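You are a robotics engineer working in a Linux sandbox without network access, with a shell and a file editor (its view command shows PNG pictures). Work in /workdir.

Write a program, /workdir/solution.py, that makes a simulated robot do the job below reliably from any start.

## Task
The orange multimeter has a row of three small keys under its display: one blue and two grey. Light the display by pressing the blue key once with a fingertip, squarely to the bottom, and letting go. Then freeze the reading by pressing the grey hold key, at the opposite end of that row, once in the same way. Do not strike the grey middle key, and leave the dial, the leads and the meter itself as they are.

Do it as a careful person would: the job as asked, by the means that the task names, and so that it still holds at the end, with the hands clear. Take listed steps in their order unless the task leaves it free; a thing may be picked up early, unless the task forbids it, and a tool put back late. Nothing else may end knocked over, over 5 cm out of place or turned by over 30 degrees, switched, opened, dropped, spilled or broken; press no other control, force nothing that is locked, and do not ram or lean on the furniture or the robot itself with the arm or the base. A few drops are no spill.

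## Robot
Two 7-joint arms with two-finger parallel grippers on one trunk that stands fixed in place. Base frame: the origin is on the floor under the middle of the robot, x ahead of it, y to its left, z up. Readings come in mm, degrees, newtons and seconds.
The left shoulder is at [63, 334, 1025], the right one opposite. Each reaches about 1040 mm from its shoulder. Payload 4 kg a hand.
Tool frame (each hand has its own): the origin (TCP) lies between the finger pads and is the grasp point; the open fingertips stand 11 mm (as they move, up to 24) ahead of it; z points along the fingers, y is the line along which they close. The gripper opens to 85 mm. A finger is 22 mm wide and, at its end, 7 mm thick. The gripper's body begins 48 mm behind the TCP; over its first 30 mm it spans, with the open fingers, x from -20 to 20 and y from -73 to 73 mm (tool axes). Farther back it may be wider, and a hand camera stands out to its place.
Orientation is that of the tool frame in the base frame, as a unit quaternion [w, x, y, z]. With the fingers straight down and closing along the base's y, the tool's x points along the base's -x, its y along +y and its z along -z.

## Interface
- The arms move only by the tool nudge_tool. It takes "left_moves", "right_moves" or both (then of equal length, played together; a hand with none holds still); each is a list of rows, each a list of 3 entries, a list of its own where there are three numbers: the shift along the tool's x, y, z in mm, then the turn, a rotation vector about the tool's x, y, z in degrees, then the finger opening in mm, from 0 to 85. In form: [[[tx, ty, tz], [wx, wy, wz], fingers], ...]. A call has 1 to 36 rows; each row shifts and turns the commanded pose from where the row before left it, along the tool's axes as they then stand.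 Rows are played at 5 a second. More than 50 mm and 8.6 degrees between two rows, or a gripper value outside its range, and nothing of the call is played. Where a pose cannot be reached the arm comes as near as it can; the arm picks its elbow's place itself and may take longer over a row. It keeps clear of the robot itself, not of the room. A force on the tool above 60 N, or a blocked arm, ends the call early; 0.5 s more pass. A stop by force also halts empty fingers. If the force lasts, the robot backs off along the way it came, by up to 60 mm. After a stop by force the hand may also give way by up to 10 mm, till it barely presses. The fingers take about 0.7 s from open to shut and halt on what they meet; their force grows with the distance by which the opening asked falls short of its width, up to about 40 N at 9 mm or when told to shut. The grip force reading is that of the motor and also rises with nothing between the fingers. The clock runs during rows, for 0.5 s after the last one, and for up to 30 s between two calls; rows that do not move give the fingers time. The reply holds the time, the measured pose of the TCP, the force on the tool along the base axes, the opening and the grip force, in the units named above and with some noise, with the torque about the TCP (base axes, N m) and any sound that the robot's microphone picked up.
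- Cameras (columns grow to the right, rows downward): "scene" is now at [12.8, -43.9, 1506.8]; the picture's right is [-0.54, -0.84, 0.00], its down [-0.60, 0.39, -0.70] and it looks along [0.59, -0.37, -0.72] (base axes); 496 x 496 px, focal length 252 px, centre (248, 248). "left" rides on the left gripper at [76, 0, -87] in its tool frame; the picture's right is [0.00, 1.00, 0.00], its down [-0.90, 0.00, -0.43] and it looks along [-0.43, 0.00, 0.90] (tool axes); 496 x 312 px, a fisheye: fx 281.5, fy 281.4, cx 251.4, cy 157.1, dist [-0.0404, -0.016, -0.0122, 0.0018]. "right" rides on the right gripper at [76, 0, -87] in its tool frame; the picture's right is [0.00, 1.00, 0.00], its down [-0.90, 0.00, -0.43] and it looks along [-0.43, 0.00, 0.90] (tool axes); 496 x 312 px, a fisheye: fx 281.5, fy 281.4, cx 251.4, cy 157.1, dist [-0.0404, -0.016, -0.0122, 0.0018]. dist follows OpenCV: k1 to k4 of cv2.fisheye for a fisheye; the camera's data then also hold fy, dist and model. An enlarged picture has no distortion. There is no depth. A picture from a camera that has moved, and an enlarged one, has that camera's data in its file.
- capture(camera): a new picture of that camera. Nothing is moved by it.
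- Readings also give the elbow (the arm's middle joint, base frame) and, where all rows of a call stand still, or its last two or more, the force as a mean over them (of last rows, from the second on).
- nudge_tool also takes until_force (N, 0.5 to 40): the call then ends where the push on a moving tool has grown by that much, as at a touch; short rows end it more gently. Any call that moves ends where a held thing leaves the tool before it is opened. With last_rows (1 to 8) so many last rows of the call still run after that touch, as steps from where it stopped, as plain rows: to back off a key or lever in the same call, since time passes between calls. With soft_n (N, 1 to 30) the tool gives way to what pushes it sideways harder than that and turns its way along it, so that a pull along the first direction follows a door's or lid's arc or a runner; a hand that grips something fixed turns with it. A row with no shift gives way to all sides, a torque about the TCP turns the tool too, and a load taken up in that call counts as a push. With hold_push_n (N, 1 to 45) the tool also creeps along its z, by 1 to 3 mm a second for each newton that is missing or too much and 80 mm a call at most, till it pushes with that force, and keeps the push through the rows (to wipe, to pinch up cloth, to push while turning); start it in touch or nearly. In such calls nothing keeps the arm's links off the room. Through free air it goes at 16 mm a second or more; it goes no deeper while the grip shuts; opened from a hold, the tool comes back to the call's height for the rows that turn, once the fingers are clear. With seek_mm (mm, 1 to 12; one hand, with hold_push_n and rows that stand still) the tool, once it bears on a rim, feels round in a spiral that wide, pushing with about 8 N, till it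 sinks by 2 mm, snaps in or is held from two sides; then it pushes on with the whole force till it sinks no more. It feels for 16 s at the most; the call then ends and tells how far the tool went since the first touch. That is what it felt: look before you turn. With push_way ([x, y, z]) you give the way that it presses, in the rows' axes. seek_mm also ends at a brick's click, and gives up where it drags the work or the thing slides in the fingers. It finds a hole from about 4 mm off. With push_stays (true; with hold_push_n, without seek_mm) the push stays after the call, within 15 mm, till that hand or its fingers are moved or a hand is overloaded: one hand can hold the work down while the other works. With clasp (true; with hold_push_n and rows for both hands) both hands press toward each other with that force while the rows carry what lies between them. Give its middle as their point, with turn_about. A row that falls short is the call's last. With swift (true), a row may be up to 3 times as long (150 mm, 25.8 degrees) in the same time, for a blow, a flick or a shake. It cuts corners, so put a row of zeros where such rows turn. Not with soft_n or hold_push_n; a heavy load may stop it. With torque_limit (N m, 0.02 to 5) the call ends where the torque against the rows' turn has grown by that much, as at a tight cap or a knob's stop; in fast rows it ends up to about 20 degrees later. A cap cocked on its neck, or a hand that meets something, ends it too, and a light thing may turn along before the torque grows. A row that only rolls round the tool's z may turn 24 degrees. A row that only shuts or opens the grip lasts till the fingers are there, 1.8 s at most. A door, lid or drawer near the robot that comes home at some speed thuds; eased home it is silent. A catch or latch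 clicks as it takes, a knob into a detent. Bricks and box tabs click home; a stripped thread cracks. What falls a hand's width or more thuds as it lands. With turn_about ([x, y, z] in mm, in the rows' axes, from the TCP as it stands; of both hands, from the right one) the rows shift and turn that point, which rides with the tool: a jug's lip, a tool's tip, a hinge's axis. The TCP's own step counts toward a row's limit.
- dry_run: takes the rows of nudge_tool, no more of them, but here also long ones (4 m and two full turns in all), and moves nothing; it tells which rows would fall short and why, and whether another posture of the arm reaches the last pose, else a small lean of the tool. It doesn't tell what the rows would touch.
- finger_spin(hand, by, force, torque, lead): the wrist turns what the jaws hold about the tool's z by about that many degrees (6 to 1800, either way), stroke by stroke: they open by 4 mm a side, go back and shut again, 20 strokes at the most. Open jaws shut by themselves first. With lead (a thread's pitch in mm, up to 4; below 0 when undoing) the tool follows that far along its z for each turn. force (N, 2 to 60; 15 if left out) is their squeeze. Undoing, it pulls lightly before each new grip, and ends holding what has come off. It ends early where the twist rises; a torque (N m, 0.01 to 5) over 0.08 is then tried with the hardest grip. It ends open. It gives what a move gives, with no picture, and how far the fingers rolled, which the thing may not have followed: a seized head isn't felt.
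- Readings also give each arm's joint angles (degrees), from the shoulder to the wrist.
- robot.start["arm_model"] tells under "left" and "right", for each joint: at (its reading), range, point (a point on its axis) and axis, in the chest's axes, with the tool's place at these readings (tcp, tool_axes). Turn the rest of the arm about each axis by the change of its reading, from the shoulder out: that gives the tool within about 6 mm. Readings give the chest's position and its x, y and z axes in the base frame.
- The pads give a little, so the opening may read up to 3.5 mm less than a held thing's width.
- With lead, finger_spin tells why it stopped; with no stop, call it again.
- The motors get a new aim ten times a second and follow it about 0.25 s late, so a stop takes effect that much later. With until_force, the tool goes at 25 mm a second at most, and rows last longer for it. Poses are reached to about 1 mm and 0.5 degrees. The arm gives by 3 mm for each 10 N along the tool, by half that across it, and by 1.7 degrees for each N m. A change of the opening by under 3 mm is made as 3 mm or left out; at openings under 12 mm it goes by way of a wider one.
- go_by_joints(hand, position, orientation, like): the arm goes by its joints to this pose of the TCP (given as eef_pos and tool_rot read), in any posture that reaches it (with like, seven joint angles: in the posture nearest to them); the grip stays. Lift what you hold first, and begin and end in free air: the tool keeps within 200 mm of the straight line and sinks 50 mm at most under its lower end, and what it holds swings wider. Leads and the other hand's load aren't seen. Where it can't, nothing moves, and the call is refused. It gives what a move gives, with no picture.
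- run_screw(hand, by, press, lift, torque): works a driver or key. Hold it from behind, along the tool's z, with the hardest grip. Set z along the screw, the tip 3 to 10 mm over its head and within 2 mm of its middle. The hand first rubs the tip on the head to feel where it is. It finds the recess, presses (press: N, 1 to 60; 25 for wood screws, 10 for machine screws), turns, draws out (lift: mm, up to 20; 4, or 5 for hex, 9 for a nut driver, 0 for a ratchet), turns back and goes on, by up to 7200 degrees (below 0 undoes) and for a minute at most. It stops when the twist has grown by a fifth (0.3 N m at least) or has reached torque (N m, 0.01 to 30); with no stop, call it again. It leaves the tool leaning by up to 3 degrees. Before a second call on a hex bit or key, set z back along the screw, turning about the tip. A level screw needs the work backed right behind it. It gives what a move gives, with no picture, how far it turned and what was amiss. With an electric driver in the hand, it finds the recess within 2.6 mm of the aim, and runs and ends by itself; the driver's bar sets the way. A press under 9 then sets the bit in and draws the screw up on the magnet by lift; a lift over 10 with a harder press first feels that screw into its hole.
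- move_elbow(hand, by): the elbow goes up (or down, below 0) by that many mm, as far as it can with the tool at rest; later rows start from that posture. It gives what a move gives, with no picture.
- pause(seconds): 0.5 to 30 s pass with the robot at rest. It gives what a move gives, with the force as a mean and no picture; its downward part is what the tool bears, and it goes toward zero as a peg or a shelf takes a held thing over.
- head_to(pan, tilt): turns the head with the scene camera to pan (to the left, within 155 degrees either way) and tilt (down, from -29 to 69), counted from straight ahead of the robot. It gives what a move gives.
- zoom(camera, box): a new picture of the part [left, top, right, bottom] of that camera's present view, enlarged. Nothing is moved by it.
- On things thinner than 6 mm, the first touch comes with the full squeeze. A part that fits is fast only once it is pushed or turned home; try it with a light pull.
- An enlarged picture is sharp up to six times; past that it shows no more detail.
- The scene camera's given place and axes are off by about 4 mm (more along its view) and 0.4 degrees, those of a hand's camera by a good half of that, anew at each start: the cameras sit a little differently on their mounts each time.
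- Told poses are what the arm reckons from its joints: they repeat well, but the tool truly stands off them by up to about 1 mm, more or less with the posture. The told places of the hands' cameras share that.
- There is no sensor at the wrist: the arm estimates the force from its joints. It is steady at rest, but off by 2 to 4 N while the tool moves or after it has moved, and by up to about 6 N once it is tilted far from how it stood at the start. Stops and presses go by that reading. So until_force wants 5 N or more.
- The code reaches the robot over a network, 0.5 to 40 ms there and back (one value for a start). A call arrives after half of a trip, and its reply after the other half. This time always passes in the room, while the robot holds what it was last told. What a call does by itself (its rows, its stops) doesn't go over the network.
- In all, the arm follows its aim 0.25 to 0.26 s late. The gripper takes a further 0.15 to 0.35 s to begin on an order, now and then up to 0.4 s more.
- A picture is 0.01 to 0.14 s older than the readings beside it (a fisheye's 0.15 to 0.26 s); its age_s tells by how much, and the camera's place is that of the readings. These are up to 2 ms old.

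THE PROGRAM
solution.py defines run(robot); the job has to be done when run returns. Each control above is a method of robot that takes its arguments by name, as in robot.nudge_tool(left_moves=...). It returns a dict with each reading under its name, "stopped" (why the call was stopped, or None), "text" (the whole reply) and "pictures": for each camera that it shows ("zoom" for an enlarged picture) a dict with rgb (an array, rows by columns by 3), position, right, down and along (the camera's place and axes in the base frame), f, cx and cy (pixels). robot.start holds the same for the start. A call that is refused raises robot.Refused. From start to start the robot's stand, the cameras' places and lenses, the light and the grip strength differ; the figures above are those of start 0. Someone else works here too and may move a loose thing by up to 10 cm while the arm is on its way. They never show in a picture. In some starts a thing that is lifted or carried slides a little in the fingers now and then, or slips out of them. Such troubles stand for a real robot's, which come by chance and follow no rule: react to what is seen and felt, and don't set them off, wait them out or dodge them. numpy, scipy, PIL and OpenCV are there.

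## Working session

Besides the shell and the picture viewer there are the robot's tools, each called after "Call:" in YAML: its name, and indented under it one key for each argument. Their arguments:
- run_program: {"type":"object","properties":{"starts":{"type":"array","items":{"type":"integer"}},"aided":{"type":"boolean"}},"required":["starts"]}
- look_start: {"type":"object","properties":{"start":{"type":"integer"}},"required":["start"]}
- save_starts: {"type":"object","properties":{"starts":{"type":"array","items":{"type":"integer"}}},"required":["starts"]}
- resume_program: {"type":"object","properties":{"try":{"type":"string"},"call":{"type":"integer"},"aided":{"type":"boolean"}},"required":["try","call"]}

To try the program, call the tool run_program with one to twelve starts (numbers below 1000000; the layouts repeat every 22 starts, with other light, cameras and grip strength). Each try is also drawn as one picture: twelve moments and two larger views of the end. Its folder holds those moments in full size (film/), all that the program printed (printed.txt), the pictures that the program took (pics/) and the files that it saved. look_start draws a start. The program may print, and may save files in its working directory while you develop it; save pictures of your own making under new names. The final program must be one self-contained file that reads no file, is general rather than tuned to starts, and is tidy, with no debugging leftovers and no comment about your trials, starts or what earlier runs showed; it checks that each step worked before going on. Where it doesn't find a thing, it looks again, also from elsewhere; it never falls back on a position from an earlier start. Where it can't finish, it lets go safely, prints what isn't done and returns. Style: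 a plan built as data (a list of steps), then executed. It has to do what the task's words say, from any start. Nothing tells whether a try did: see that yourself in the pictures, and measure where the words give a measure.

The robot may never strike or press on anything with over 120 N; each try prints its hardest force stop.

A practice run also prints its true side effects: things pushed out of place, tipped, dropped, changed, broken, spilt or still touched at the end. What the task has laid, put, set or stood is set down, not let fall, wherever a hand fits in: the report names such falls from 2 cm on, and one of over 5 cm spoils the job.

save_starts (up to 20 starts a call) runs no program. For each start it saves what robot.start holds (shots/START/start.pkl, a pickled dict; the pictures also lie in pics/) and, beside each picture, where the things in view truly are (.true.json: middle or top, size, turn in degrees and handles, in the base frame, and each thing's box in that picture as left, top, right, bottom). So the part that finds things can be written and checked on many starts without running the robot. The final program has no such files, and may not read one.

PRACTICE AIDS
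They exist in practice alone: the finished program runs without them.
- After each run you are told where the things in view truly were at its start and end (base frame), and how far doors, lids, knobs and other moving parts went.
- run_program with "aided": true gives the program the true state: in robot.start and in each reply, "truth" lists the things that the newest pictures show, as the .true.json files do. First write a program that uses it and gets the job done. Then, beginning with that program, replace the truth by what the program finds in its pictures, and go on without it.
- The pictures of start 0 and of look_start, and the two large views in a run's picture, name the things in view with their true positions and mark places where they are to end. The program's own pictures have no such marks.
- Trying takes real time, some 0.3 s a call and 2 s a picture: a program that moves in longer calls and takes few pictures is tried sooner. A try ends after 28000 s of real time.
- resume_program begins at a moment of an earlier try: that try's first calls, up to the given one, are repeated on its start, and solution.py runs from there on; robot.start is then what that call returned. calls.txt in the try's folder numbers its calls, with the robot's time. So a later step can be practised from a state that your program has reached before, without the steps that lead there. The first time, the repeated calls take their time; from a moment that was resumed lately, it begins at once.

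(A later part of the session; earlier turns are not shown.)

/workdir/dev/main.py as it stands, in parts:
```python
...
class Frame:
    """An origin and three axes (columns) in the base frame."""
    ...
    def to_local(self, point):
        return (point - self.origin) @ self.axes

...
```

View /workdir/dev/t.png

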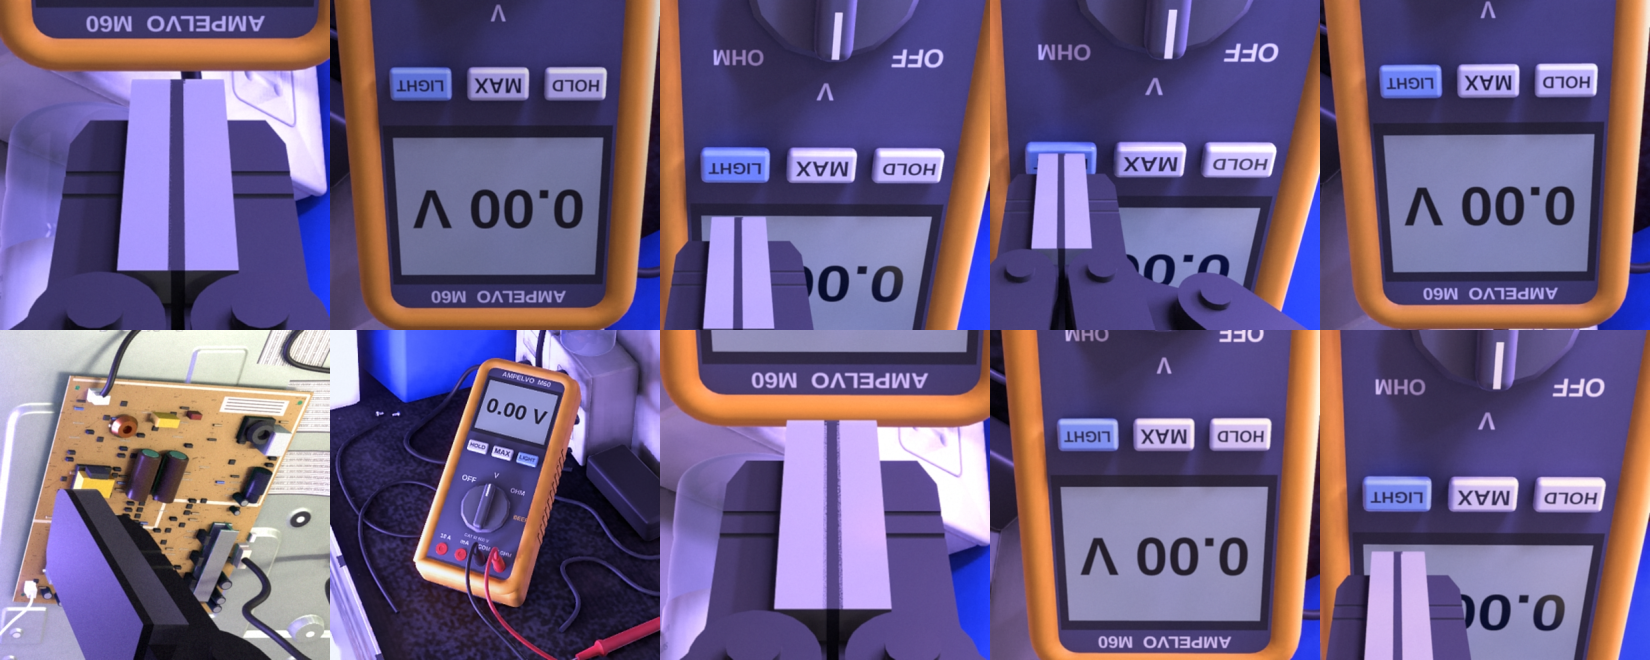

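```bash
cd /workdir && ls && cat dev/main.py
```

```text
dev
pics
runs
shots
solution.py
start0
"""Light the multimeter's display with its blue key, then freeze the reading with its hold key.

The meter's face is found from the outlines of its display and keys. The right hand's shut
fingertips are set square to it and pushed in until the key clicks, then on to its bottom.
Lengths are in mm, angles in degrees, forces in N.
"""
from dataclasses import dataclass

import cv2
import numpy as np
from scipy.ndimage import gaussian_filter1d, map_coordinates
from scipy.optimize import least_squares
from scipy.spatial.transform import Rotation


@dataclass(frozen=True)
class Patch:
    """A light rectangle on a dark ground, parallel to the xy plane of its frame."""
    centre: tuple
    half: tuple
    height: float = 0.0

    def grid(self, part, count):
        """Points spread evenly over the given part of its length and width."""
        span = np.linspace(-part, part, count)
        return self.centre + np.array([(u, v, 0) for u in span for v in span]) * (*self.half, 0)

    def corners(self):
        """Its corners, in order around it."""
        return self.grid(1, 2)[[0, 1, 3, 2]]


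# Face frame: origin on top of the middle key, x toward the dial, y along the row, z inward.
DISPLAY = Patch((-42.7, 0.0, 3.0), (24.9, 34.1))
KEYS = [Patch((0.0, y, 0.0), (5.2, 9.7), 0.5) for y in (-24.0, 0.0, 24.0)]
MIDDLE = 1

# The side of the shut finger pads that the hand camera sees; its x runs along the fingers.
PAD_PLACE, PAD_TURN = (11.0, 0.0, 0.0), (0.0, -90.0, 0.0)
PADS = Patch((3.5, 0.0, 0.0), (16.7, 5.6))
FINGERTIP = np.array([0.0, 0.0, 24.0])

# Places of the fingertip in the face frame, and its heights over a key on the way down.
VIEW = np.array([-20.0, 0.0, -130.0])
OTHER_VIEWS = [VIEW + shift for shift in ((0, 0, -70), (-60, 0, -70), (0, 70, -70))]
HOVER, NEAR = 40.0, 7.0

STEP = 1.0              # advance between two listens for the click
FOLLOW_THROUGH = 3.0    # advance after the click
CLICK_TO_BOTTOM = 1.6   # measured way past the click that shows the key to be at its bottom
DEEPEST_CLICK = 6.0     # how far under the key's expected top the click is still waited for
FIRM_PUSH = 7.0         # more than a key takes; the meter is not pushed harder
GUARD_FORCE = 12.0      # ends a free move that meets something
IDLE_CLEARANCE = 450.0  # how far to the left of the keys the idle hand waits
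ATTEMPTS = 4

# Elbow-up postures of the right arm, for a shoulder that is bent forward or backward.
ELBOW_UP = {True: (35, 30, 30, 85, 10, 55, 0), False: (-145, -30, -150, 85, 10, 55, 0)}


class Trouble(Exception):
    """A step cannot be finished."""


class Displaced(Trouble):
    """The way to a key is not as it was seen; the key has not been pressed."""


# ---------------------------------------------------------------- geometry

@dataclass(frozen=True)
class Frame:
    """An origin and three axes (columns) in the base frame."""
    origin: np.ndarray
    axes: np.ndarray

    def to_base(self, local):
        return self.origin + np.asarray(local) @ self.axes.T

    def to_local(self, point):
        return (point - self.origin) @ self.axes

    def moved(self, shift=(0, 0, 0), turn=(0, 0, 0)):
        """This frame shifted along and turned about its own axes."""
        turn = Rotation.from_rotvec(turn, degrees=True).as_matrix()
        return Frame(self.to_base(shift), self.axes @ turn)

    def way_to(self, other):
        """The shift and turn, in this frame's axes, that lead to the other frame."""
        turn = Rotation.from_matrix(self.axes.T @ other.axes).as_rotvec(degrees=True)
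        return self.to_local(other.origin), turn

    def is_near(self, other, distance, angle):
        shift, turn = self.way_to(other)
        return np.linalg.norm(shift) <= distance and np.linalg.norm(turn) <= angle


def tool_at(model, chest, angles):
    """The tool frame of an arm at the given joint angles."""
    frame = chest
    for point, axis, change in zip(model["point"], model["axis"], angles - np.array(model["at"])):
        turn = np.array(axis) / np.linalg.norm(axis) * change
        frame = frame.moved(point, turn).moved(-np.array(point))
    return Frame(frame.to_base(model["tcp"]), frame.axes @ np.array(model["tool_axes"]).T)


def angles_for(model, chest, goal, like):
    """Joint angles that reach the goal, near the given posture but with any wrist roll."""
    def misses(angles):
        shift, turn = tool_at(model, chest, angles).way_to(goal)
        return np.r_[shift, 5 * turn, 0.02 * (angles - like)[:6]]

    fits = [least_squares(misses, [*like[:6], roll]) for roll in (-90.0, 90.0)]
    return (min(fits, key=lambda fit: fit.cost).x + 180) % 360 - 180


# ---------------------------------------------------------------- vision

class Picture:
    """A camera picture with the geometry to look up points of the room in it."""

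    def __init__(self, data):
        self.rgb = np.asarray(data["rgb"], np.float32)
        self.light = np.log(self.rgb[..., 1:].mean(axis=2) + 10)
        axes = np.array([data["right"], data["down"], data["along"]], float).T
        self.eye = Frame(np.array(data["position"], float), Rotation.from_matrix(axes).as_matrix())
        self.focal = np.array([data["f"], data.get("fy", data["f"])], float)
        self.centre = np.array([data["cx"], data["cy"]], float)
        self.fisheye = data["dist"] if data.get("model") == "fisheye" else None

    def project(self, points):
        local = self.eye.to_local(points)
        if self.fisheye is None:
            return local[..., :2] / local[..., 2:] * self.focal + self.centre
        radius = np.linalg.norm(local[..., :2], axis=-1, keepdims=True) + 1e-9
        angle = np.arctan2(radius, local[..., 2:])
        bent = angle * np.polyval([*self.fisheye[::-1], 1], angle ** 2)
        return local[..., :2] / radius * bent * self.focal + self.centre

    def sample(self, plane, points):
        """Values of one picture plane at points of the room; NaN outside the picture."""
        pixels = np.moveaxis(self.project(points), -1, 0)[::-1] - 0.5
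        return map_coordinates(plane, pixels, order=1, cval=np.nan)

    def colour(self, frame, patch):
        """The median red, green and blue of a patch."""
        points = frame.to_base(patch.grid(0.8, 15))
        return np.array([np.median(self.sample(self.rgb[..., c], points)) + 1 for c in range(3)])

    def box(self, pixels, margin):
        """A zoom box around some pixels, cut to the picture; None if too little is left."""
        size = self.rgb.shape[1::-1]
        low = np.clip(pixels.min(axis=0) - margin, 0, size).astype(int)
        high = np.clip(pixels.max(axis=0) + margin, 0, size).astype(int)
        return [*low.tolist(), *high.tolist()] if min(high - low) >= 20 else None


@dataclass(frozen=True)
class Edge:
    """A point seen on an outline, with the place and the axis of that outline in its frame."""
    seen: np.ndarray
    place: np.ndarray
    axis: int


@dataclass(frozen=True)
class Sighting:
    """The meter as one picture shows it."""
    face: Frame
    blue: int
    lit: bool


def orange_boxes(picture):
    """Zoom boxes around the larger orange things in a picture, the most vivid first."""
    red, green, blue = cv2.split(cv2.GaussianBlur(picture.rgb, (0, 0), 0.8))
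    orange = (red > 50) & (red > 1.35 * blue) & (red > 1.2 * green) & (green > 0.9 * blue)
    joined = cv2.dilate(orange.astype(np.uint8), np.ones((7, 7), np.uint8))
    count, labels = cv2.connectedComponents(joined)
    blobs = [blob for n in range(1, count) if (blob := orange & (labels == n)).sum() >= 60]
    blobs.sort(key=lambda blob: -np.mean(red[blob] / (green[blob] + blue[blob])))
    boxes = [picture.box(np.argwhere(blob)[:, ::-1], 10) for blob in blobs[:3]]
    return [box for box in boxes if box]


def light_quads(picture):
    """Corners of the four-sided light areas of a picture."""
    light = cv2.GaussianBlur(picture.light, (0, 0), 1.0)
    quads = []
    for level in np.arange(light.min(), light.max(), 0.12):
        outlines, tree = cv2.findContours((light > level).astype(np.uint8), cv2.RETR_CCOMP,
                                          cv2.CHAIN_APPROX_SIMPLE)
        for n, outline in enumerate(outlines):
            area = cv2.contourArea(outline)
            if area < 500 or tree[0, n, 3] >= 0:
                continue
            hull = cv2.convexHull(outline, clockwise=True)
            quad = cv2.approxPolyDP(hull, 0.03 * cv2.arcLength(hull, True), True)
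            if len(quad) != 4 or area < 0.92 * cv2.contourArea(hull):
                continue
            quad = quad[:, 0] + 0.5
            if all(np.linalg.norm(quad.mean(axis=0) - other.mean(axis=0)) > 2 for other in quads):
                quads.append(quad)
    return quads


def display_guesses(picture):
    """Upward face frames that would explain a light quad as the display."""
    corners = DISPLAY.corners()
    for quad in light_quads(picture):
        for first in range(4):
            rays = (np.roll(quad, first, axis=0) - picture.centre) / picture.focal
            _, turns, shifts, errors = cv2.solvePnPGeneric(corners, rays, np.eye(3), None,
                                                           flags=cv2.SOLVEPNP_AP3P)
            for turn, shift, error in zip(turns, shifts, errors):
                face = picture.eye.moved(shift.ravel(), np.degrees(turn.ravel()))
                if error.item() * shift[2, 0] < 2.0 and face.axes[2, 2] < -0.3:
                    yield face


def find_edges(picture, frame, patches, reach):
    """Light-to-dark edges within reach of the patches' outlines, and the share found."""
    eye = frame.to_local(picture.eye.origin)
    across = np.arange(-reach - 1, reach + 1, 0.1)
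    stations = [(patch, axis, side, part) for patch in patches for axis in (0, 1)
                for side in (-1, 1) for part in (-0.55, 0, 0.55)]
    edges = []
    for patch, axis, side, part in stations:
        outward, along = side * np.eye(3)[axis], np.eye(3)[1 - axis] * patch.half[1 - axis]
        place = patch.centre + outward * patch.half[axis] + along * part
        if (eye - place) @ outward > 0:
            place[2] += patch.height
        line = place + np.outer(across, outward)
        band = line[:, None] + np.outer(np.linspace(-0.2, 0.2, 9), along)
        profile = picture.sample(picture.light, frame.to_base(band)).mean(axis=1)
        at = 10 + np.argmin(gaussian_filter1d(profile, 3, order=1)[10:-10])
        if profile[at - 10] - profile[at + 10] > 0.2:
            edges.append(Edge(frame.to_base(line[at]), place, axis))
    return edges, len(edges) / len(stations)


def edge_misses(picture, frame, edges):
    """How far each seen edge lies off its outline, measured in the outline's plane."""
    eye = frame.to_local(picture.eye.origin)
    rays = frame.to_local(np.array([edge.seen for edge in edges])) - eye
    places = np.array([edge.place for edge in edges])
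    hits = eye + rays * (places[:, 2:] - eye[2]) / rays[:, 2:]
    return (hits - places)[np.arange(len(edges)), [edge.axis for edge in edges]]


def fit_face(picture, face):
    """The face frame fitted to the display and keys, and the share of their outlines that fit."""
    for reach in (4.0, 2.0):
        edges, share = find_edges(picture, face, [DISPLAY, *KEYS], reach)
        if share < 0.7:
            return face, 0.0
        fit = least_squares(lambda x: edge_misses(picture, face.moved(x[:3], x[3:]), edges),
                            np.zeros(6), loss="soft_l1", f_scale=0.2)
        face = face.moved(fit.x[:3], fit.x[3:])
    return face, share * np.mean(np.clip(1 - (fit.fun / 1.5) ** 2, 0, 1))


def blue_end(picture, face):
    """The index of the end key that is clearly bluer than the other two, or None."""
    colours = np.array([picture.colour(face, key) for key in KEYS])
    blueness = colours[:, 2] / colours[:, 0]
    for end in (0, 2):
        if blueness[end] > 1.15 * np.delete(blueness, end).max():
            return end
    return None


def find_meter(picture):
    """The meter in an undistorted picture, or None."""
    fits = [fit_face(picture, guess) for guess in display_guesses(picture)]
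    face, quality = max(fits, key=lambda fit: fit[1], default=(None, 0.0))
    blue = blue_end(picture, face) if quality >= 0.75 else None
    if blue is None:
        return None
    tint = picture.colour(face, DISPLAY) / picture.colour(face, KEYS[MIDDLE])
    return Sighting(face, blue, bool(tint[1] > 1.25 * tint[2]))


def find_shift(picture, frame, patches, reach):
    """How far the patches are seen off their places, in their plane; None if they are not there."""
    edges, share = find_edges(picture, frame, patches, reach)
    if share < 0.6:
        return None
    misses = edge_misses(picture, frame, edges)
    axes = np.array([edge.axis for edge in edges])
    shift = np.array([np.median(misses[axes == 0]), np.median(misses[axes == 1]), 0.0])
    return shift if share * np.mean(abs(misses - shift[axes]) < 1.0) >= 0.6 else None


# ---------------------------------------------------------------- robot

class Job:
    """The robot, its newest readings and what is known so far."""

    def __init__(self, robot):
        self.robot = robot
        self.readings = robot.start
        self.meter = None
        self.fingertip = FINGERTIP
        self.over_meter = False

    def call(self, control, **arguments):
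        """Run a control that moves the robot, and keep its readings."""
        self.readings = getattr(self.robot, control)(**arguments)

    def tool(self, hand="right"):
        w, x, y, z = self.readings[f"{hand}_tool_rot"]
        return Frame(np.array(self.readings[f"{hand}_eef_pos"], float),
                     Rotation.from_quat([x, y, z, w]).as_matrix())

    def push(self):
        """The force against the right hand's fingertips."""
        return -np.array(self.readings["right_contact_force"]) @ self.tool().axes[:, 2]

    def nudge(self, hand, shift=(0, 0, 0), turn=(0, 0, 0), **options):
        """Shift the tool in a straight line and turn it, with its fingers shut."""
        shift, turn = np.array(shift, float), np.array(turn, float)
        count = int(np.ceil(max(1, np.linalg.norm(shift) / 25, np.linalg.norm(turn) / 5)))
        rows = [[Rotation.from_rotvec(-turn * n / count, degrees=True).apply(shift / count).tolist(),
                 (turn / count).tolist(), 0] for n in range(count)]
        self.call("nudge_tool", **{f"{hand}_moves": rows}, **options)

    def move_to(self, goal):
        """Take the right hand to a tool frame, gently; it backs off from whatever it meets."""
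        for _ in range(3):
            shift, turn = self.tool().way_to(goal)
            self.nudge("right", shift, turn, until_force=GUARD_FORCE)
            if self.readings["stopped"]:
                self.nudge("right", -20 * shift / max(20, np.linalg.norm(shift)))
                raise Displaced("the hand met something on its way")
            if self.tool().is_near(goal, 2.0, 1.5):
                return
        raise Displaced("the hand does not get to its place")

    def swing_to(self, goal):
        """Take the right hand to a tool frame by the joints, in an elbow-up posture.

        The wrist rolls only once the arm is there, so that its camera sweeps free air.
        """
        model = self.robot.start["arm_model"]["right"]
        chest = Frame(np.array(self.readings["chest position"]), np.array(self.readings["chest axes"]).T)
        now = self.readings["right_joint angles"]
        final = angles_for(model, chest, goal, np.array(ELBOW_UP[now[1] > 0]))
        if not tool_at(model, chest, final).is_near(goal, 5.0, 2.0):
            raise Trouble("the meter is out of the right hand's reach")
        for angles in (np.r_[final[:6], np.clip(now[6], -150, 150)], final):
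            tool = tool_at(model, chest, angles)
            x, y, z, w = Rotation.from_matrix(tool.axes).as_quat().tolist()
            try:
                self.call("go_by_joints", hand="right", position=tool.origin.tolist(),
                          orientation=[w, x, y, z], like=angles.tolist())
            except self.robot.Refused:
                continue
            if self.readings["stopped"]:
                break
        if not self.tool().is_near(goal, 15.0, 5.0):
            raise Trouble("the arm found no free way to the meter")

    def tool_for(self, frame, place):
        """The tool frame, square to the given frame, that has the fingertip at a place in it."""
        return frame.moved(place - self.fingertip)

    def capture(self, camera):
        return Picture(self.robot.capture(camera=camera)["pictures"][camera])

    def zoom(self, camera, box):
        return Picture(self.robot.zoom(camera=camera, box=box)["pictures"]["zoom"])

    def close_up(self, frame, patches):
        """An enlarged picture of some patches from the right hand; None if they are out of view."""
        view = self.capture("right")
        corners = frame.to_base(np.vstack([patch.corners() for patch in patches]))
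        box = view.box(view.project(corners), 18)
        return box and self.zoom("right", box)

    def spot_meter(self, cameras):
        """Look closer at all that is orange in these cameras, until one thing is the meter."""
        for camera in cameras:
            for box in orange_boxes(self.capture(camera)):
                if sighting := find_meter(self.zoom(camera, box)):
                    return sighting
        return None

    def measure_meter(self):
        """The meter in a close-up from the right hand, or None."""
        picture = self.close_up(self.meter.face, [DISPLAY, *KEYS])
        return picture and find_meter(picture)


# ---------------------------------------------------------------- steps

# Changes of viewpoint, one after the other, while the meter is not found.
SEARCH = [
    ("hand", "left", (0, 0, -30), (0, -20, 0)),
    ("head", -30, 50),
    ("hand", "right", (0, 0, -30), (0, -15, 0)),
    ("head", 30, 50),
    ("hand", "left", (0, 0, 0), (25, 0, 0)),
    ("head", 0, 30),
]


def locate_meter(job):
    """Find the meter with any camera, from other viewpoints if need be."""
    job.meter = job.spot_meter(("left", "scene", "right"))
    for kind, *change in SEARCH:
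        if job.meter:
            return
        if kind == "head":
            job.call("head_to", pan=change[0], tilt=change[1])
            job.meter = job.spot_meter(["scene"])
        else:
            job.nudge(*change, until_force=GUARD_FORCE)
            job.meter = job.spot_meter([change[0]])
    if not job.meter:
        raise Trouble("the meter is nowhere to be seen")


def make_room(job):
    """Take the idle left hand out of the right arm's way."""
    tool = job.tool("left")
    aside = job.meter.face.origin[1] + IDLE_CLEARANCE - tool.origin[1]
    if aside > 0:
        job.nudge("left", np.array([0, aside, 0]) @ tool.axes)
    if job.tool("left").origin[1] < tool.origin[1] + aside - 50:
        raise Trouble("the left hand does not get out of the way")


def shut_fingers(job):
    """Shut the right hand's fingers into one tip."""
    for _ in range(3):
        job.nudge("right")
        if job.readings["right_gripper_width"] < 2:
            return
    raise Trouble("the fingers do not shut")


def reach_over_meter(job):
    """Bring the right hand in front of the meter's face."""
    job.swing_to(job.tool_for(job.meter.face, VIEW))
    job.over_meter = True


def locate_fingertip(job):
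    """Place the fingertip as the hand camera sees it, which cancels that camera's offset."""
    tool = job.tool()
    pads = tool.moved(PAD_PLACE, PAD_TURN)
    picture = job.close_up(pads, [PADS])
    shift = find_shift(picture, pads, [PADS], 6.0) if picture else None
    if shift is not None:
        offset = tool.to_local(pads.to_base(shift)) - PAD_PLACE
        sight = tool.to_local(pads.origin) - tool.to_local(picture.eye.origin)
        job.fingertip = FINGERTIP + offset - sight * (offset @ sight) / (sight @ sight)


def survey(job):
    """Measure the meter anew from straight in front of it, following it if it has been moved."""
    other_views = list(OTHER_VIEWS)
    place = VIEW
    for _ in range(8):
        goal = job.tool_for(job.meter.face, place)
        if not job.tool().is_near(goal, 20.0, 6.0):
            job.move_to(goal)
        if sighting := job.measure_meter():
            job.meter, place = sighting, VIEW
            if job.tool().is_near(job.tool_for(sighting.face, VIEW), 20.0, 6.0):
                return
        elif (sighting := job.spot_meter(("right", "left", "scene"))) and \
                not sighting.face.is_near(job.meter.face, 15.0, 6.0):
            job.meter, place = sighting, VIEW
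        elif other_views:
            place = other_views.pop(0)
    raise Trouble("the meter's keys cannot be made out")


def back_off(job):
    """Draw the fingertip straight back from the face, to the height it is viewed from."""
    height = -job.meter.face.to_local(job.tool().to_base(job.fingertip))[2]
    if -VIEW[2] - height > 10:
        job.nudge("right", (0, 0, VIEW[2] + height))


def approach_key(job, index):
    """Lower the fingertip to just over a key, checking on the way that the keys are still there."""
    face = job.meter.face
    others = [key for n, key in enumerate(KEYS) if n != index]
    for height, visible in ((HOVER, KEYS), (NEAR, others)):
        job.move_to(job.tool_for(face, np.subtract(KEYS[index].centre, (0, 0, height))))
        picture = job.close_up(face, KEYS)
        shift = find_shift(picture, face, visible, 4.0) if picture else None
        if shift is None or np.linalg.norm(shift) > 3.0:
            raise Displaced("the keys are no longer where they were seen")
        face = face.moved(shift)
    return face.moved(KEYS[index].centre)


def push_key(job, key):
    """One stroke: in until the key clicks, on to its bottom. Tells whether it got there."""
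    def depth():
        return key.to_local(job.tool().to_base(job.fingertip))[2]

    def firm():
        return job.push() - rest > FIRM_PUSH

    rest = job.push()
    aside = key.to_local(job.tool().to_base(job.fingertip)) * (1, 1, 0)
    for _ in range(int(2 * (NEAR + DEEPEST_CLICK) / STEP)):
        job.nudge("right", (0, 0, STEP) - aside)
        aside = np.zeros(3)
        if "click" in job.readings.get("heard", ""):
            break
        if depth() > DEEPEST_CLICK or firm():
            return False
    else:
        return False
    bottom = depth() + CLICK_TO_BOTTOM
    for advance in (FOLLOW_THROUGH, STEP, STEP):
        job.nudge("right", (0, 0, advance))
        if depth() >= bottom or firm():
            return True
    return False


def press_key(job, which):
    """Press the blue or the hold key once and let go. Only an approach is ever repeated."""
    for _ in range(ATTEMPTS):
        try:
            survey(job)
            key = approach_key(job, job.meter.blue if which == "blue" else 2 - job.meter.blue)
        except Displaced as trouble:
            print(f"Looking again: {trouble}.")
            back_off(job)
            continue
        bottomed = push_key(job, key)
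        back_off(job)
        if not bottomed:
            raise Trouble(f"the {which} key was not heard and felt to go to its bottom")
        return
    raise Trouble(f"the fingertip could not be brought to the {which} key")


def check_light(job):
    """See that the display is lit."""
    survey(job)
    if not job.meter.lit:
        raise Trouble("the display is not lit")


PLAN = [
    ("find the meter", locate_meter),
    ("move the left hand aside", make_room),
    ("shut the fingers", shut_fingers),
    ("reach over the meter", reach_over_meter),
    ("find the fingertip in the hand camera", locate_fingertip),
    ("press the blue key", press_key, "blue"),
    ("check that the display is lit", check_light),
    ("press the hold key", press_key, "hold"),
    ("check that the display is still lit", check_light),
]


def run(robot):
    job = Job(robot)
    for number, (_, step, *arguments) in enumerate(PLAN):
        try:
            step(job, *arguments)
        except (Trouble, robot.Refused) as trouble:
            if job.over_meter:
                back_off(job)
            print(f"Stopped: {trouble}.")
            print("Not done: " + "; ".join(name for name, *_ in PLAN[number:]) + ".")
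            return
    print("Done: the blue key lit the display, and the hold key clicked and went to its bottom.")
```

```bash
cd /workdir && cat dev/harness.py dev/rep.py dev/ba.py dev/base.py; ls runs
```

```text
# ======== practice harness
import pickle as _pk
_run = run
class _Rec:
    def __init__(s, robot):
        s._r = robot; s.start = robot.start; s.Refused = robot.Refused; s.log = [('start', {}, robot.start)]
    def __getattr__(s, n):
        def f(**k):
            try: r = getattr(s._r, n)(**k)
            except s.Refused as e:
                s.log.append((n, k, {'refused': str(e)})); raise
            s.log.append((n, k, r)); return r
        return f
_pk_push = push_key
def push_key(job, key):
    job.robot.log.append(('key', {}, {'origin': key.origin, 'axes': key.axes, 'tip': job.fingertip}))
    return _pk_push(job, key)
def run(robot):
    rec = _Rec(robot)
    try: _run(rec)
    finally: _pk.dump(rec.log, open('rec.pkl', 'wb'))
from main import *
import pickle,sys,glob
np.set_printoptions(suppress=True,precision=1,linewidth=220,floatmode='fixed')
def tr(r,n):
    for t in r.get('truth',[]):
        if t['name']=='multimeter '+n: return t
def tool(r):
    w,x,y,z=r['right_tool_rot']; return Frame(np.array(r['right_eef_pos']),Rotation.from_quat([x,y,z,w]).as_matrix())
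for f in sorted(glob.glob(f'runs/{sys.argv[1]}*/rec.pkl')):
    L=pickle.load(open(f,'rb')); print('==',f,len(L),'calls; pics',sum(n in('zoom','capture') for n,_,_ in L), 'clock',[r['clock'] for _,_,r in L if 'clock' in r][-1])
    last=None;nk=0
    for i,(n,k,r) in enumerate(L):
        if 'refused' in r: print('REFUSED',n,r)
        if r.get('stopped'): print('STOP',i,n,r['stopped'])
        if n=='key':
            name=('light key','hold key')[min(nk,1)]; nk+=1
            K=Frame(r['origin'],r['axes']); tip=r['tip']; seq=[]; f0=-np.array(last['right_contact_force'])@K.axes[:,2]
            t0=tr(last,name)
            for n2,k2,r2 in L[i+1:]:
                if n2!='nudge_tool': break
                T=tool(r2); p=K.to_local(T.to_base(tip)); t=tr(r2,name)
                seq.append((p,t and t['now'],r2.get('heard'),-np.array(r2['right_contact_force'])@K.axes[:,2]-f0,T,k2['right_moves'][0][0][2],t))
            c=[j for j,s in enumerate(seq) if s[2]]
            deep=[s for s in seq if s[5]>0][-1]
            msg=f'  {name} tip{tip-FINGERTIP} clicks{c} n={len(seq)} '+' '.join(f'{s[0][2]:.1f}'+(f'/{s[1]}' if s[1] is not None else '') for s in seq[max(0,(c or [3])[0]-2):-1])+f' F={deep[3]:.1f} lat{deep[0][:2]}'
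            if t0:
                h=np.array(t0['handles'][0]); T=deep[4]; l=T.to_local(h)
                msg+=f' trueoff{l[:2]} tilt {np.degrees(np.arccos(min(1,T.axes[:,2]@t0["axis"]/np.linalg.norm(t0["axis"])))):.1f} give {np.linalg.norm(np.subtract(deep[6]["centre"],t0["centre"])):.1f}'
            print(msg)
        if 'right_eef_pos' in r: last=r
        if 'heard' in r and r['heard']!='click': print('HEARD',i,r['heard'])
import main
from main import *
import pickle,glob,sys
np.set_printoptions(suppress=True,precision=2,linewidth=200)
views=[]
for f in glob.glob('runs/007_*/out.pkl'):
    o=pickle.load(open(f,'rb'))
    for k in ('start_left','start_right','start_scene','far','end'):
        P=Picture(o[k]['pictures']['zoom']); m=find_meter(P)
        if m: views.append((P,m.face,find_edges(P,m.face,[DISPLAY],2)[0],find_edges(P,m.face,KEYS,2)[0]))
print(len(views))
def res(x):
    g=x[:7]; out=[]
    for i,(P,F,ed,ek) in enumerate(views):
        F2=F.moved(x[7+6*i:10+6*i],x[10+6*i:13+6*i]); E=[]
        for e in ed:
            p=e.place.copy(); p[0]+=g[0]; p[2]+=g[1]; p[e.axis]+=np.sign(e.place[e.axis]-DISPLAY.centre[e.axis])*g[2+e.axis]; E.append(Edge(e.seen,p,e.axis))
        for e in ek:
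            p=e.place.copy(); c=[0,24*round(p[1]/24)]; p[e.axis]+=np.sign(p[e.axis]-c[e.axis])*g[4+e.axis]; p[2]+=g[6]*(p[2]>1); E.append(Edge(e.seen,p,e.axis))
        out.append(edge_misses(P,F2,E))
    return np.concatenate(out)
r=least_squares(res,np.zeros(7+6*len(views)),loss='soft_l1',f_scale=.2)
print('disp x,z,hx,hy; key hx,hy,h',r.x[:7],np.std(r.fun),np.median(abs(r.fun)))
print(np.sqrt(np.diag(np.linalg.inv(r.jac.T@r.jac)))[:7]*np.std(r.fun))
import numpy as np, cv2, pickle
from scipy.spatial.transform import Rotation as Rot
np.set_printoptions(suppress=True, precision=2, linewidth=200)
def unit(v):
    v=np.asarray(v,float); return v/np.linalg.norm(v)
class Arm:
    def __init__(s,robot,hand):
        s.robot=robot; s.hand=hand; s.r=robot.start; s.log=[]
    def pose(s):
        q=s.r[s.hand+'_tool_rot']
        return np.array(s.r[s.hand+'_eef_pos'],float), Rot.from_quat([q[1],q[2],q[3],q[0]]).as_matrix()
    def rows(s,p,R,g,step=30,turn=6):
        p0,R0=s.pose()
        w=Rot.from_matrix(R0.T@R).as_rotvec()
        n=int(max(1,np.ceil(np.linalg.norm(p-p0)/step),np.ceil(np.degrees(np.linalg.norm(w))/turn)))
        out=[]
        for i in range(n):
            Ri=R0@Rot.from_rotvec(w*i/n).as_matrix()
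            out.append([(Ri.T@(p-p0)/n).tolist(),np.degrees(w/n).tolist(),g])
        return out
    def nudge(s,rows,**k):
        s.r=s.robot.nudge_tool(**{s.hand+'_moves':rows},**k); s.log.append(s.r); return s.r
    def move(s,p,R,g,**k):
        s.nudge(s.rows(p,R,g,**k))
        p1,R1=s.pose()
        print('move err',p1-p,np.degrees(Rot.from_matrix(R.T@R1).as_rotvec()),s.r['stopped'],s.r[s.hand+'_contact_force'],s.r[s.hand+'_joint angles'],s.r[s.hand+'_elbow'])
def truth(r,name):
    for t in r['truth']:
        if t['name']==name: return t
def quat(R):
    q=Rot.from_matrix(R).as_quat(); return [q[3],q[0],q[1],q[2]]
def tool_of(pic,p,R,X):
    d=np.asarray(X)-pic['position']; return d
def cam_px(a,X):
    p,R=a.pose(); l=R.T@(X-p)-np.array([76,0,-87.])
    c=np.array([l[1],l@[-.903,0,-.4295],l@[-.4295,0,.903]])
    r=np.hypot(c[0],c[1]); th=np.arctan2(r,c[2]); k=[-0.0404,-0.016,-0.0122,0.0018]
    td=th*(1+k[0]*th**2+k[1]*th**4+k[2]*th**6+k[3]*th**8)
    return np.array([251.4,157.1])+281.5*td*c[:2]/max(r,1e-9),np.linalg.norm(c)
def zoom_at(a,X,half):
    u,d=cam_px(a,X); h=281.5*half/d
    return a.robot.zoom(camera=a.hand,box=[int(max(0,u[0]-h)),int(max(0,u[1]-h)),int(min(496,u[0]+h)),int(min(312,u[1]+h))])
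002_start1
004_start0
005_start0
006_start1
006_start2
006_start3
006_start6
006_start7
006_start8
007_start1
007_start6
008_start2
008_start3
```

```bash
cd /workdir && python dev/rep.py 008; cat > dev/v1.py <<'E'
from main import *
import pickle
from PIL import Image
ims=[]
for s in (2,3):
    L=pickle.load(open(f'runs/008_start{s}/rec.pkl','rb'))
    print([(i,n) for i,(n,k,r) in enumerate(L) if n in('zoom',)])
    Z=[r['pictures']['zoom']['rgb'] for n,k,r in L if n=='zoom']
    row=[cv2.resize(np.asarray(z),(330,330)) for z in Z[1:7]]
    while len(row)<6: row.append(np.zeros((330,330,3),np.uint8))
    ims.append(np.hstack(row))
Image.fromarray(np.vstack(ims)).save('dev/v1.png')
E
python dev/v1.py
```

```text
== runs/008_start2/rec.pkl 30 calls; pics 12 clock 36.4
  light key tip[0.0 0.0 0.0] clicks[5, 6] n=10 -3.8/-0.0 -2.9/0.2 -1.9/0.8 -0.4/1.5 0.3/1.5 -127.7/-0.0 F=4.6 lat[-1.5  1.5] trueoff[ 3.3 -3.6] tilt 2.1 give 4.4
== runs/008_start3/rec.pkl 51 calls; pics 23 clock 50.9
  light key tip[0.0 0.0 0.0] clicks[4] n=8 -4.3/-0.0 -3.7/0.5 -2.2/1.4 -0.5/1.5 -128.9/-0.0 F=5.8 lat[-0.5  1.6] trueoff[ 3.9 -2.6] tilt 1.7 give 4.4
HEARD 25 click, click
  hold key tip[0.0 0.0 0.0] clicks[4] n=9 -4.5/0.0 -4.5/0.1 -3.0/1.4 -1.5/1.5 -0.6/1.5 -127.7/-0.0 F=4.8 lat[-1.0  1.8] trueoff[ 5.2 -2.2] tilt 1.7 give 4.2
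[(2, 'zoom'), (8, 'zoom'), (10, 'zoom'), (13, 'zoom'), (16, 'zoom'), (29, 'zoom')]
[(2, 'zoom'), (3, 'zoom'), (5, 'zoom'), (11, 'zoom'), (13, 'zoom'), (16, 'zoom'), (19, 'zoom'), (30, 'zoom'), (32, 'zoom'), (35, 'zoom'), (38, 'zoom'), (50, 'zoom')]
```

View /workdir/dev/v1.png

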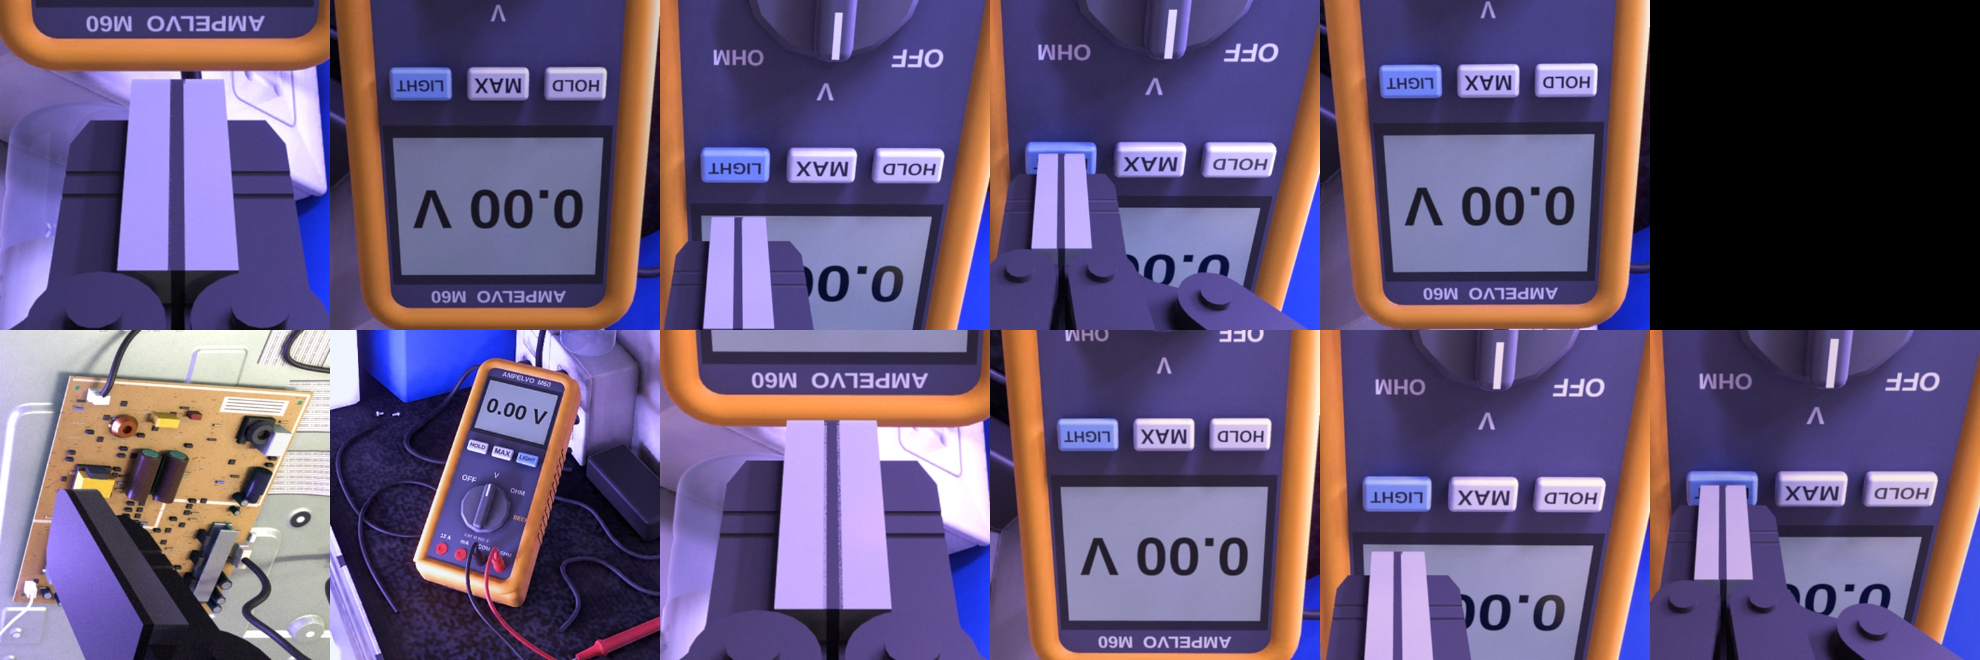

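```bash
cd /workdir && cat > dev/v1.py <<'E'
from main import *
import pickle
from PIL import Image
L=pickle.load(open(f'runs/008_start3/rec.pkl','rb'))
Z=[r['pictures']['zoom']['rgb'] for n,k,r in L if n=='zoom']
row=[cv2.resize(np.asarray(z),(330,330)) for z in Z[7:]]
Image.fromarray(np.hstack(row)).save('dev/v1.png')
for i,(n,k,r) in enumerate(L):
    if n=='nudge_tool' and 19<i<50:
        print(i,np.round(k['right_moves'][0][0],2),len(k['right_moves']),r['clock'],r.get('heard'),r['right_contact_force'],[ (t['name'][11:],t['now']) for t in r['truth'] if 'key' in t['name']])
print(L[25][2]['text'][:1500])
for t in L[19][2]['truth']:
    if 'multimeter' in t['name']: print(t)
E
python dev/v1.py; cat runs/008_start3/printed.txt
```

```text
21 [0.42 0.57 1.  ] 1 27.5 None [0.7, -0.4, 0.8] [('light key', -0.0), ('hold key', -0.0), ('max key', -0.0)]
22 [0. 0. 1.] 1 28.2 None [0.9, 0.0, 0.4] [('light key', -0.0), ('hold key', -0.0), ('max key', -0.0)]
23 [0. 0. 1.] 1 28.9 None [0.7, 0.3, 1.0] [('light key', -0.0), ('hold key', -0.0), ('max key', -0.0)]
24 [0. 0. 1.] 1 30.4 None [1.0, 0.2, 2.1] [('light key', 0.5), ('hold key', -0.0), ('max key', -0.0)]
25 [0. 0. 1.] 1 31.1 click, click [1.5, 0.6, 3.4] [('light key', 1.4), ('hold key', -0.0), ('max key', -0.0)]
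26 [0. 0. 3.] 1 31.8 None [0.2, 1.6, 5.4] [('light key', 1.5), ('hold key', -0.0), ('max key', -0.0)]
27 [  0.     0.   -21.58] 6 34.2 None [2.3, -0.6, 0.9] [('light key', -0.0), ('hold key', -0.0), ('max key', -0.0)]
28 [-10.55  12.11  -0.48] 2 36.0 None [1.5, -0.4, -0.3] [('light key', -0.0), ('hold key', -0.0), ('max key', -0.0)]
33 [ 5.16  5.68 22.71] 4 40.7 None [2.2, 0.3, 0.9] [('light key', -0.0), ('hold key', -0.0), ('max key', -0.0)]
36 [-0.05  0.55 16.19] 2 42.5 None [1.8, 0.8, -0.4] [('light key', -0.0), ('hold key', -0.0), ('max key', -0.0)]
40 [ 0.05 -0.22  1.  ] 1 43.2 None [1.7, 0.9, -0.5] [('light key', -0.0), ('hold key', -0.0), ('max key', -0.0)]
41 [0. 0. 1.] 1 44.0 None [2.0, 1.0, 0.2] [('light key', -0.0), ('hold key', -0.0), ('max key', -0.0)]
42 [0. 0. 1.] 1 44.7 None [2.0, 1.7, 0.9] [('light key', -0.0), ('hold key', 0.0), ('max key', -0.0)]
43 [0. 0. 1.] 1 45.4 None [2.2, 1.8, 1.0] [('light key', -0.0), ('hold key', 0.1), ('max key', -0.0)]
44 [0. 0. 1.] 1 46.1 click [1.6, 2.7, 1.2] [('light key', -0.0), ('hold key', 1.4), ('max key', -0.0)]
45 [0. 0. 3.] 1 46.8 None [1.5, 3.7, 3.8] [('light key', -0.0), ('hold key', 1.5), ('max key', -0.0)]
46 [0. 0. 1.] 1 47.5 None [1.8, 3.9, 3.9] [('light key', -0.0), ('hold key', 1.5), ('max key', -0.0)]
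47 [  0.     0.   -21.56] 6 49.2 None [1.8, 0.4, 0.2] [('light key', -0.0), ('hold key', -0.0), ('max key', -0.0)]
48 [ -9.63 -11.59  -1.16] 2 50.9 None [0.4, 1.4, -0.6] [('light key', -0.0), ('hold key', -0.0), ('max key', -0.0)]
clock: 31.1
left_eef_pos: [458.7, 92.8, 1158.4]
left_tool_rot: [-0.001, 0.002, 1.0, 0.001]
left_contact_force: [0.3, 1.9, 1.6]
left_ft_torque: [-0.21, -0.13, 0.11]
left_gripper_width: 0.0
left_grip_force: 34.7
left_joint angles: [24.5, 22.1, -10.6, 58.6, 4.0, 99.7, 146.5]
left_elbow: [205.0, 270.0, 1415.0]
right_eef_pos: [689.8, -366.9, 902.5]
right_tool_rot: [0.243, 0.353, 0.898, -0.096]
right_contact_force: [1.5, 0.6, 3.4]
right_ft_torque: [-0.01, 0.23, 0.02]
right_gripper_width: 0.0
right_grip_force: 34.9
right_joint angles: [24.2, 40.7, 28.1, 87.4, 7.6, 34.7, 126.1]
right_elbow: [315.0, -222.0, 1341.9]
right joints allow a turn about the tool's z of: [350.0, -80.0]
chest position: [0.2, 0.1, 1024.8]
chest axes: [[1.0, 0.0, 0.0], [0.0, 1.0, 0.0], [0.0, 0.0, 1.0]]
head pan, tilt: [-22.0, 26.5]
heard: click, click
{'name': 'multimeter light key', 'centre': [696.0, -375.0, 881.0], 'handles': [[695.0, -374.0, 882.0]], 'moves': 'slides', 'axis': [0.35, -0.33, -0.88], 'now': -0.0, 'shut_open': [0.0, 2.0]}
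{'name': 'multimeter hold key', 'centre': [729.0, -340.0, 881.0], 'handles': [[728.0, -339.0, 882.0]], 'moves': 'slides', 'axis': [0.35, -0.33, -0.88], 'now': -0.0, 'shut_open': [0.0, 2.0]}
{'name': 'multimeter max key', 'centre': [712.0, -357.0, 881.0], 'handles': [[712.0, -357.0, 882.0]], 'moves': 'slides', 'axis': [0.35, -0.33, -0.88], 'now': -0.0, 'shut_open': [0.0, 2.0]}
{'name': 'multimeter', 'centre': [712.0, -358.0, 853.0], 'size': [99.0, 212.0, 43.0], 'yaw': -133.0, 'tilt': 29, 'foot_top_z': [783.0, 923.0]}
{'name': 'multimeter dial', 'centre': [678.0, -325.0, 857.0], 'handles': [[676.0, -324.0, 861.0]], 'moves': 'turns', 'axis': [0.35, -0.33, -0.88], 'pivot': [679.0, -326.0, 854.0], 'now': 45.0, 'shut_open': [0.0, 135.0]}
Done: the blue key lit the display, and the hold key clicked and went to its bottom.
```

View /workdir/dev/v1.png

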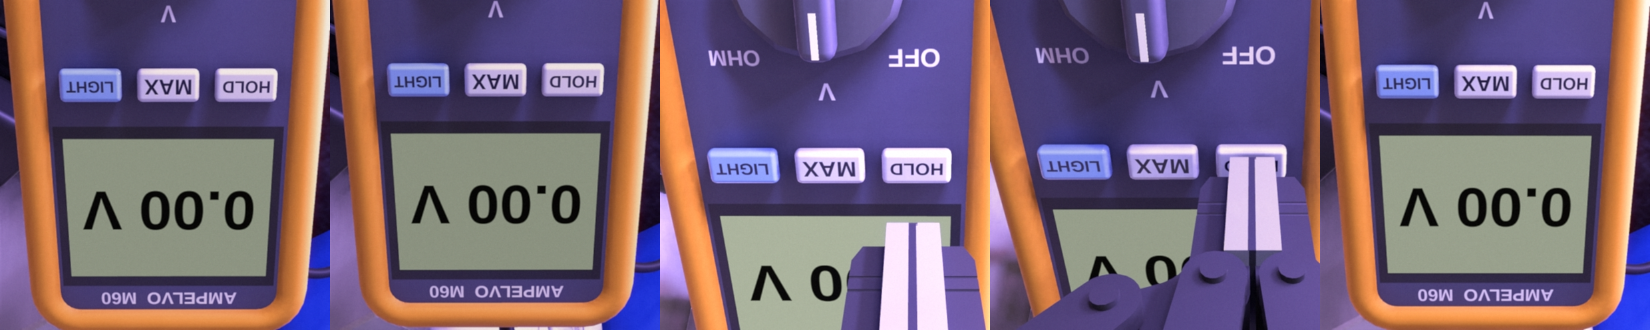

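```bash
cd /workdir && cat > dev/v1.py <<'E'
from main import *
import pickle
from PIL import Image
ims=[]
for s in (1,2,5,9):
    S=pickle.load(open(f'shots/{s}/start.pkl','rb'))
    p=S['pictures']['right']; ims.append(cv2.resize(np.asarray(p['rgb']),None,fx=1.6,fy=1.6,interpolation=cv2.INTER_CUBIC))
    w,x,y,z=S['right_tool_rot']; T=Frame(np.array(S['right_eef_pos']),Rotation.from_quat([x,y,z,w]).as_matrix())
    print(T.to_local(np.array(p['position'])),p['f'],p['cx'],p['cy'],S['right_gripper_width'],np.array(p['along'])@T.axes)
Image.fromarray(np.vstack([np.hstack(ims[:2]),np.hstack(ims[2:])])).save('dev/v1.png')
E
python dev/v1.py
```

```text
[ 75.6   0.9 -87.8] 281.5 251.4 157.1 85.3 [-0.4303  0.0011  0.9026]
[ 75.1          0.12399958 -88.000424  ] 281.5 251.4 157.1 85.3 [-0.4286      0.001907    0.90349799]
[ 76.32384718  -0.3        -88.15282385] 281.5 251.4 157.1 85.2 [-4.29895138e-01 -3.00000000e-04  9.02861595e-01]
[ 76.1  -0.5 -87.9] 281.5 251.4 157.1 85.3 [-0.4294 -0.0012  0.9032]
```

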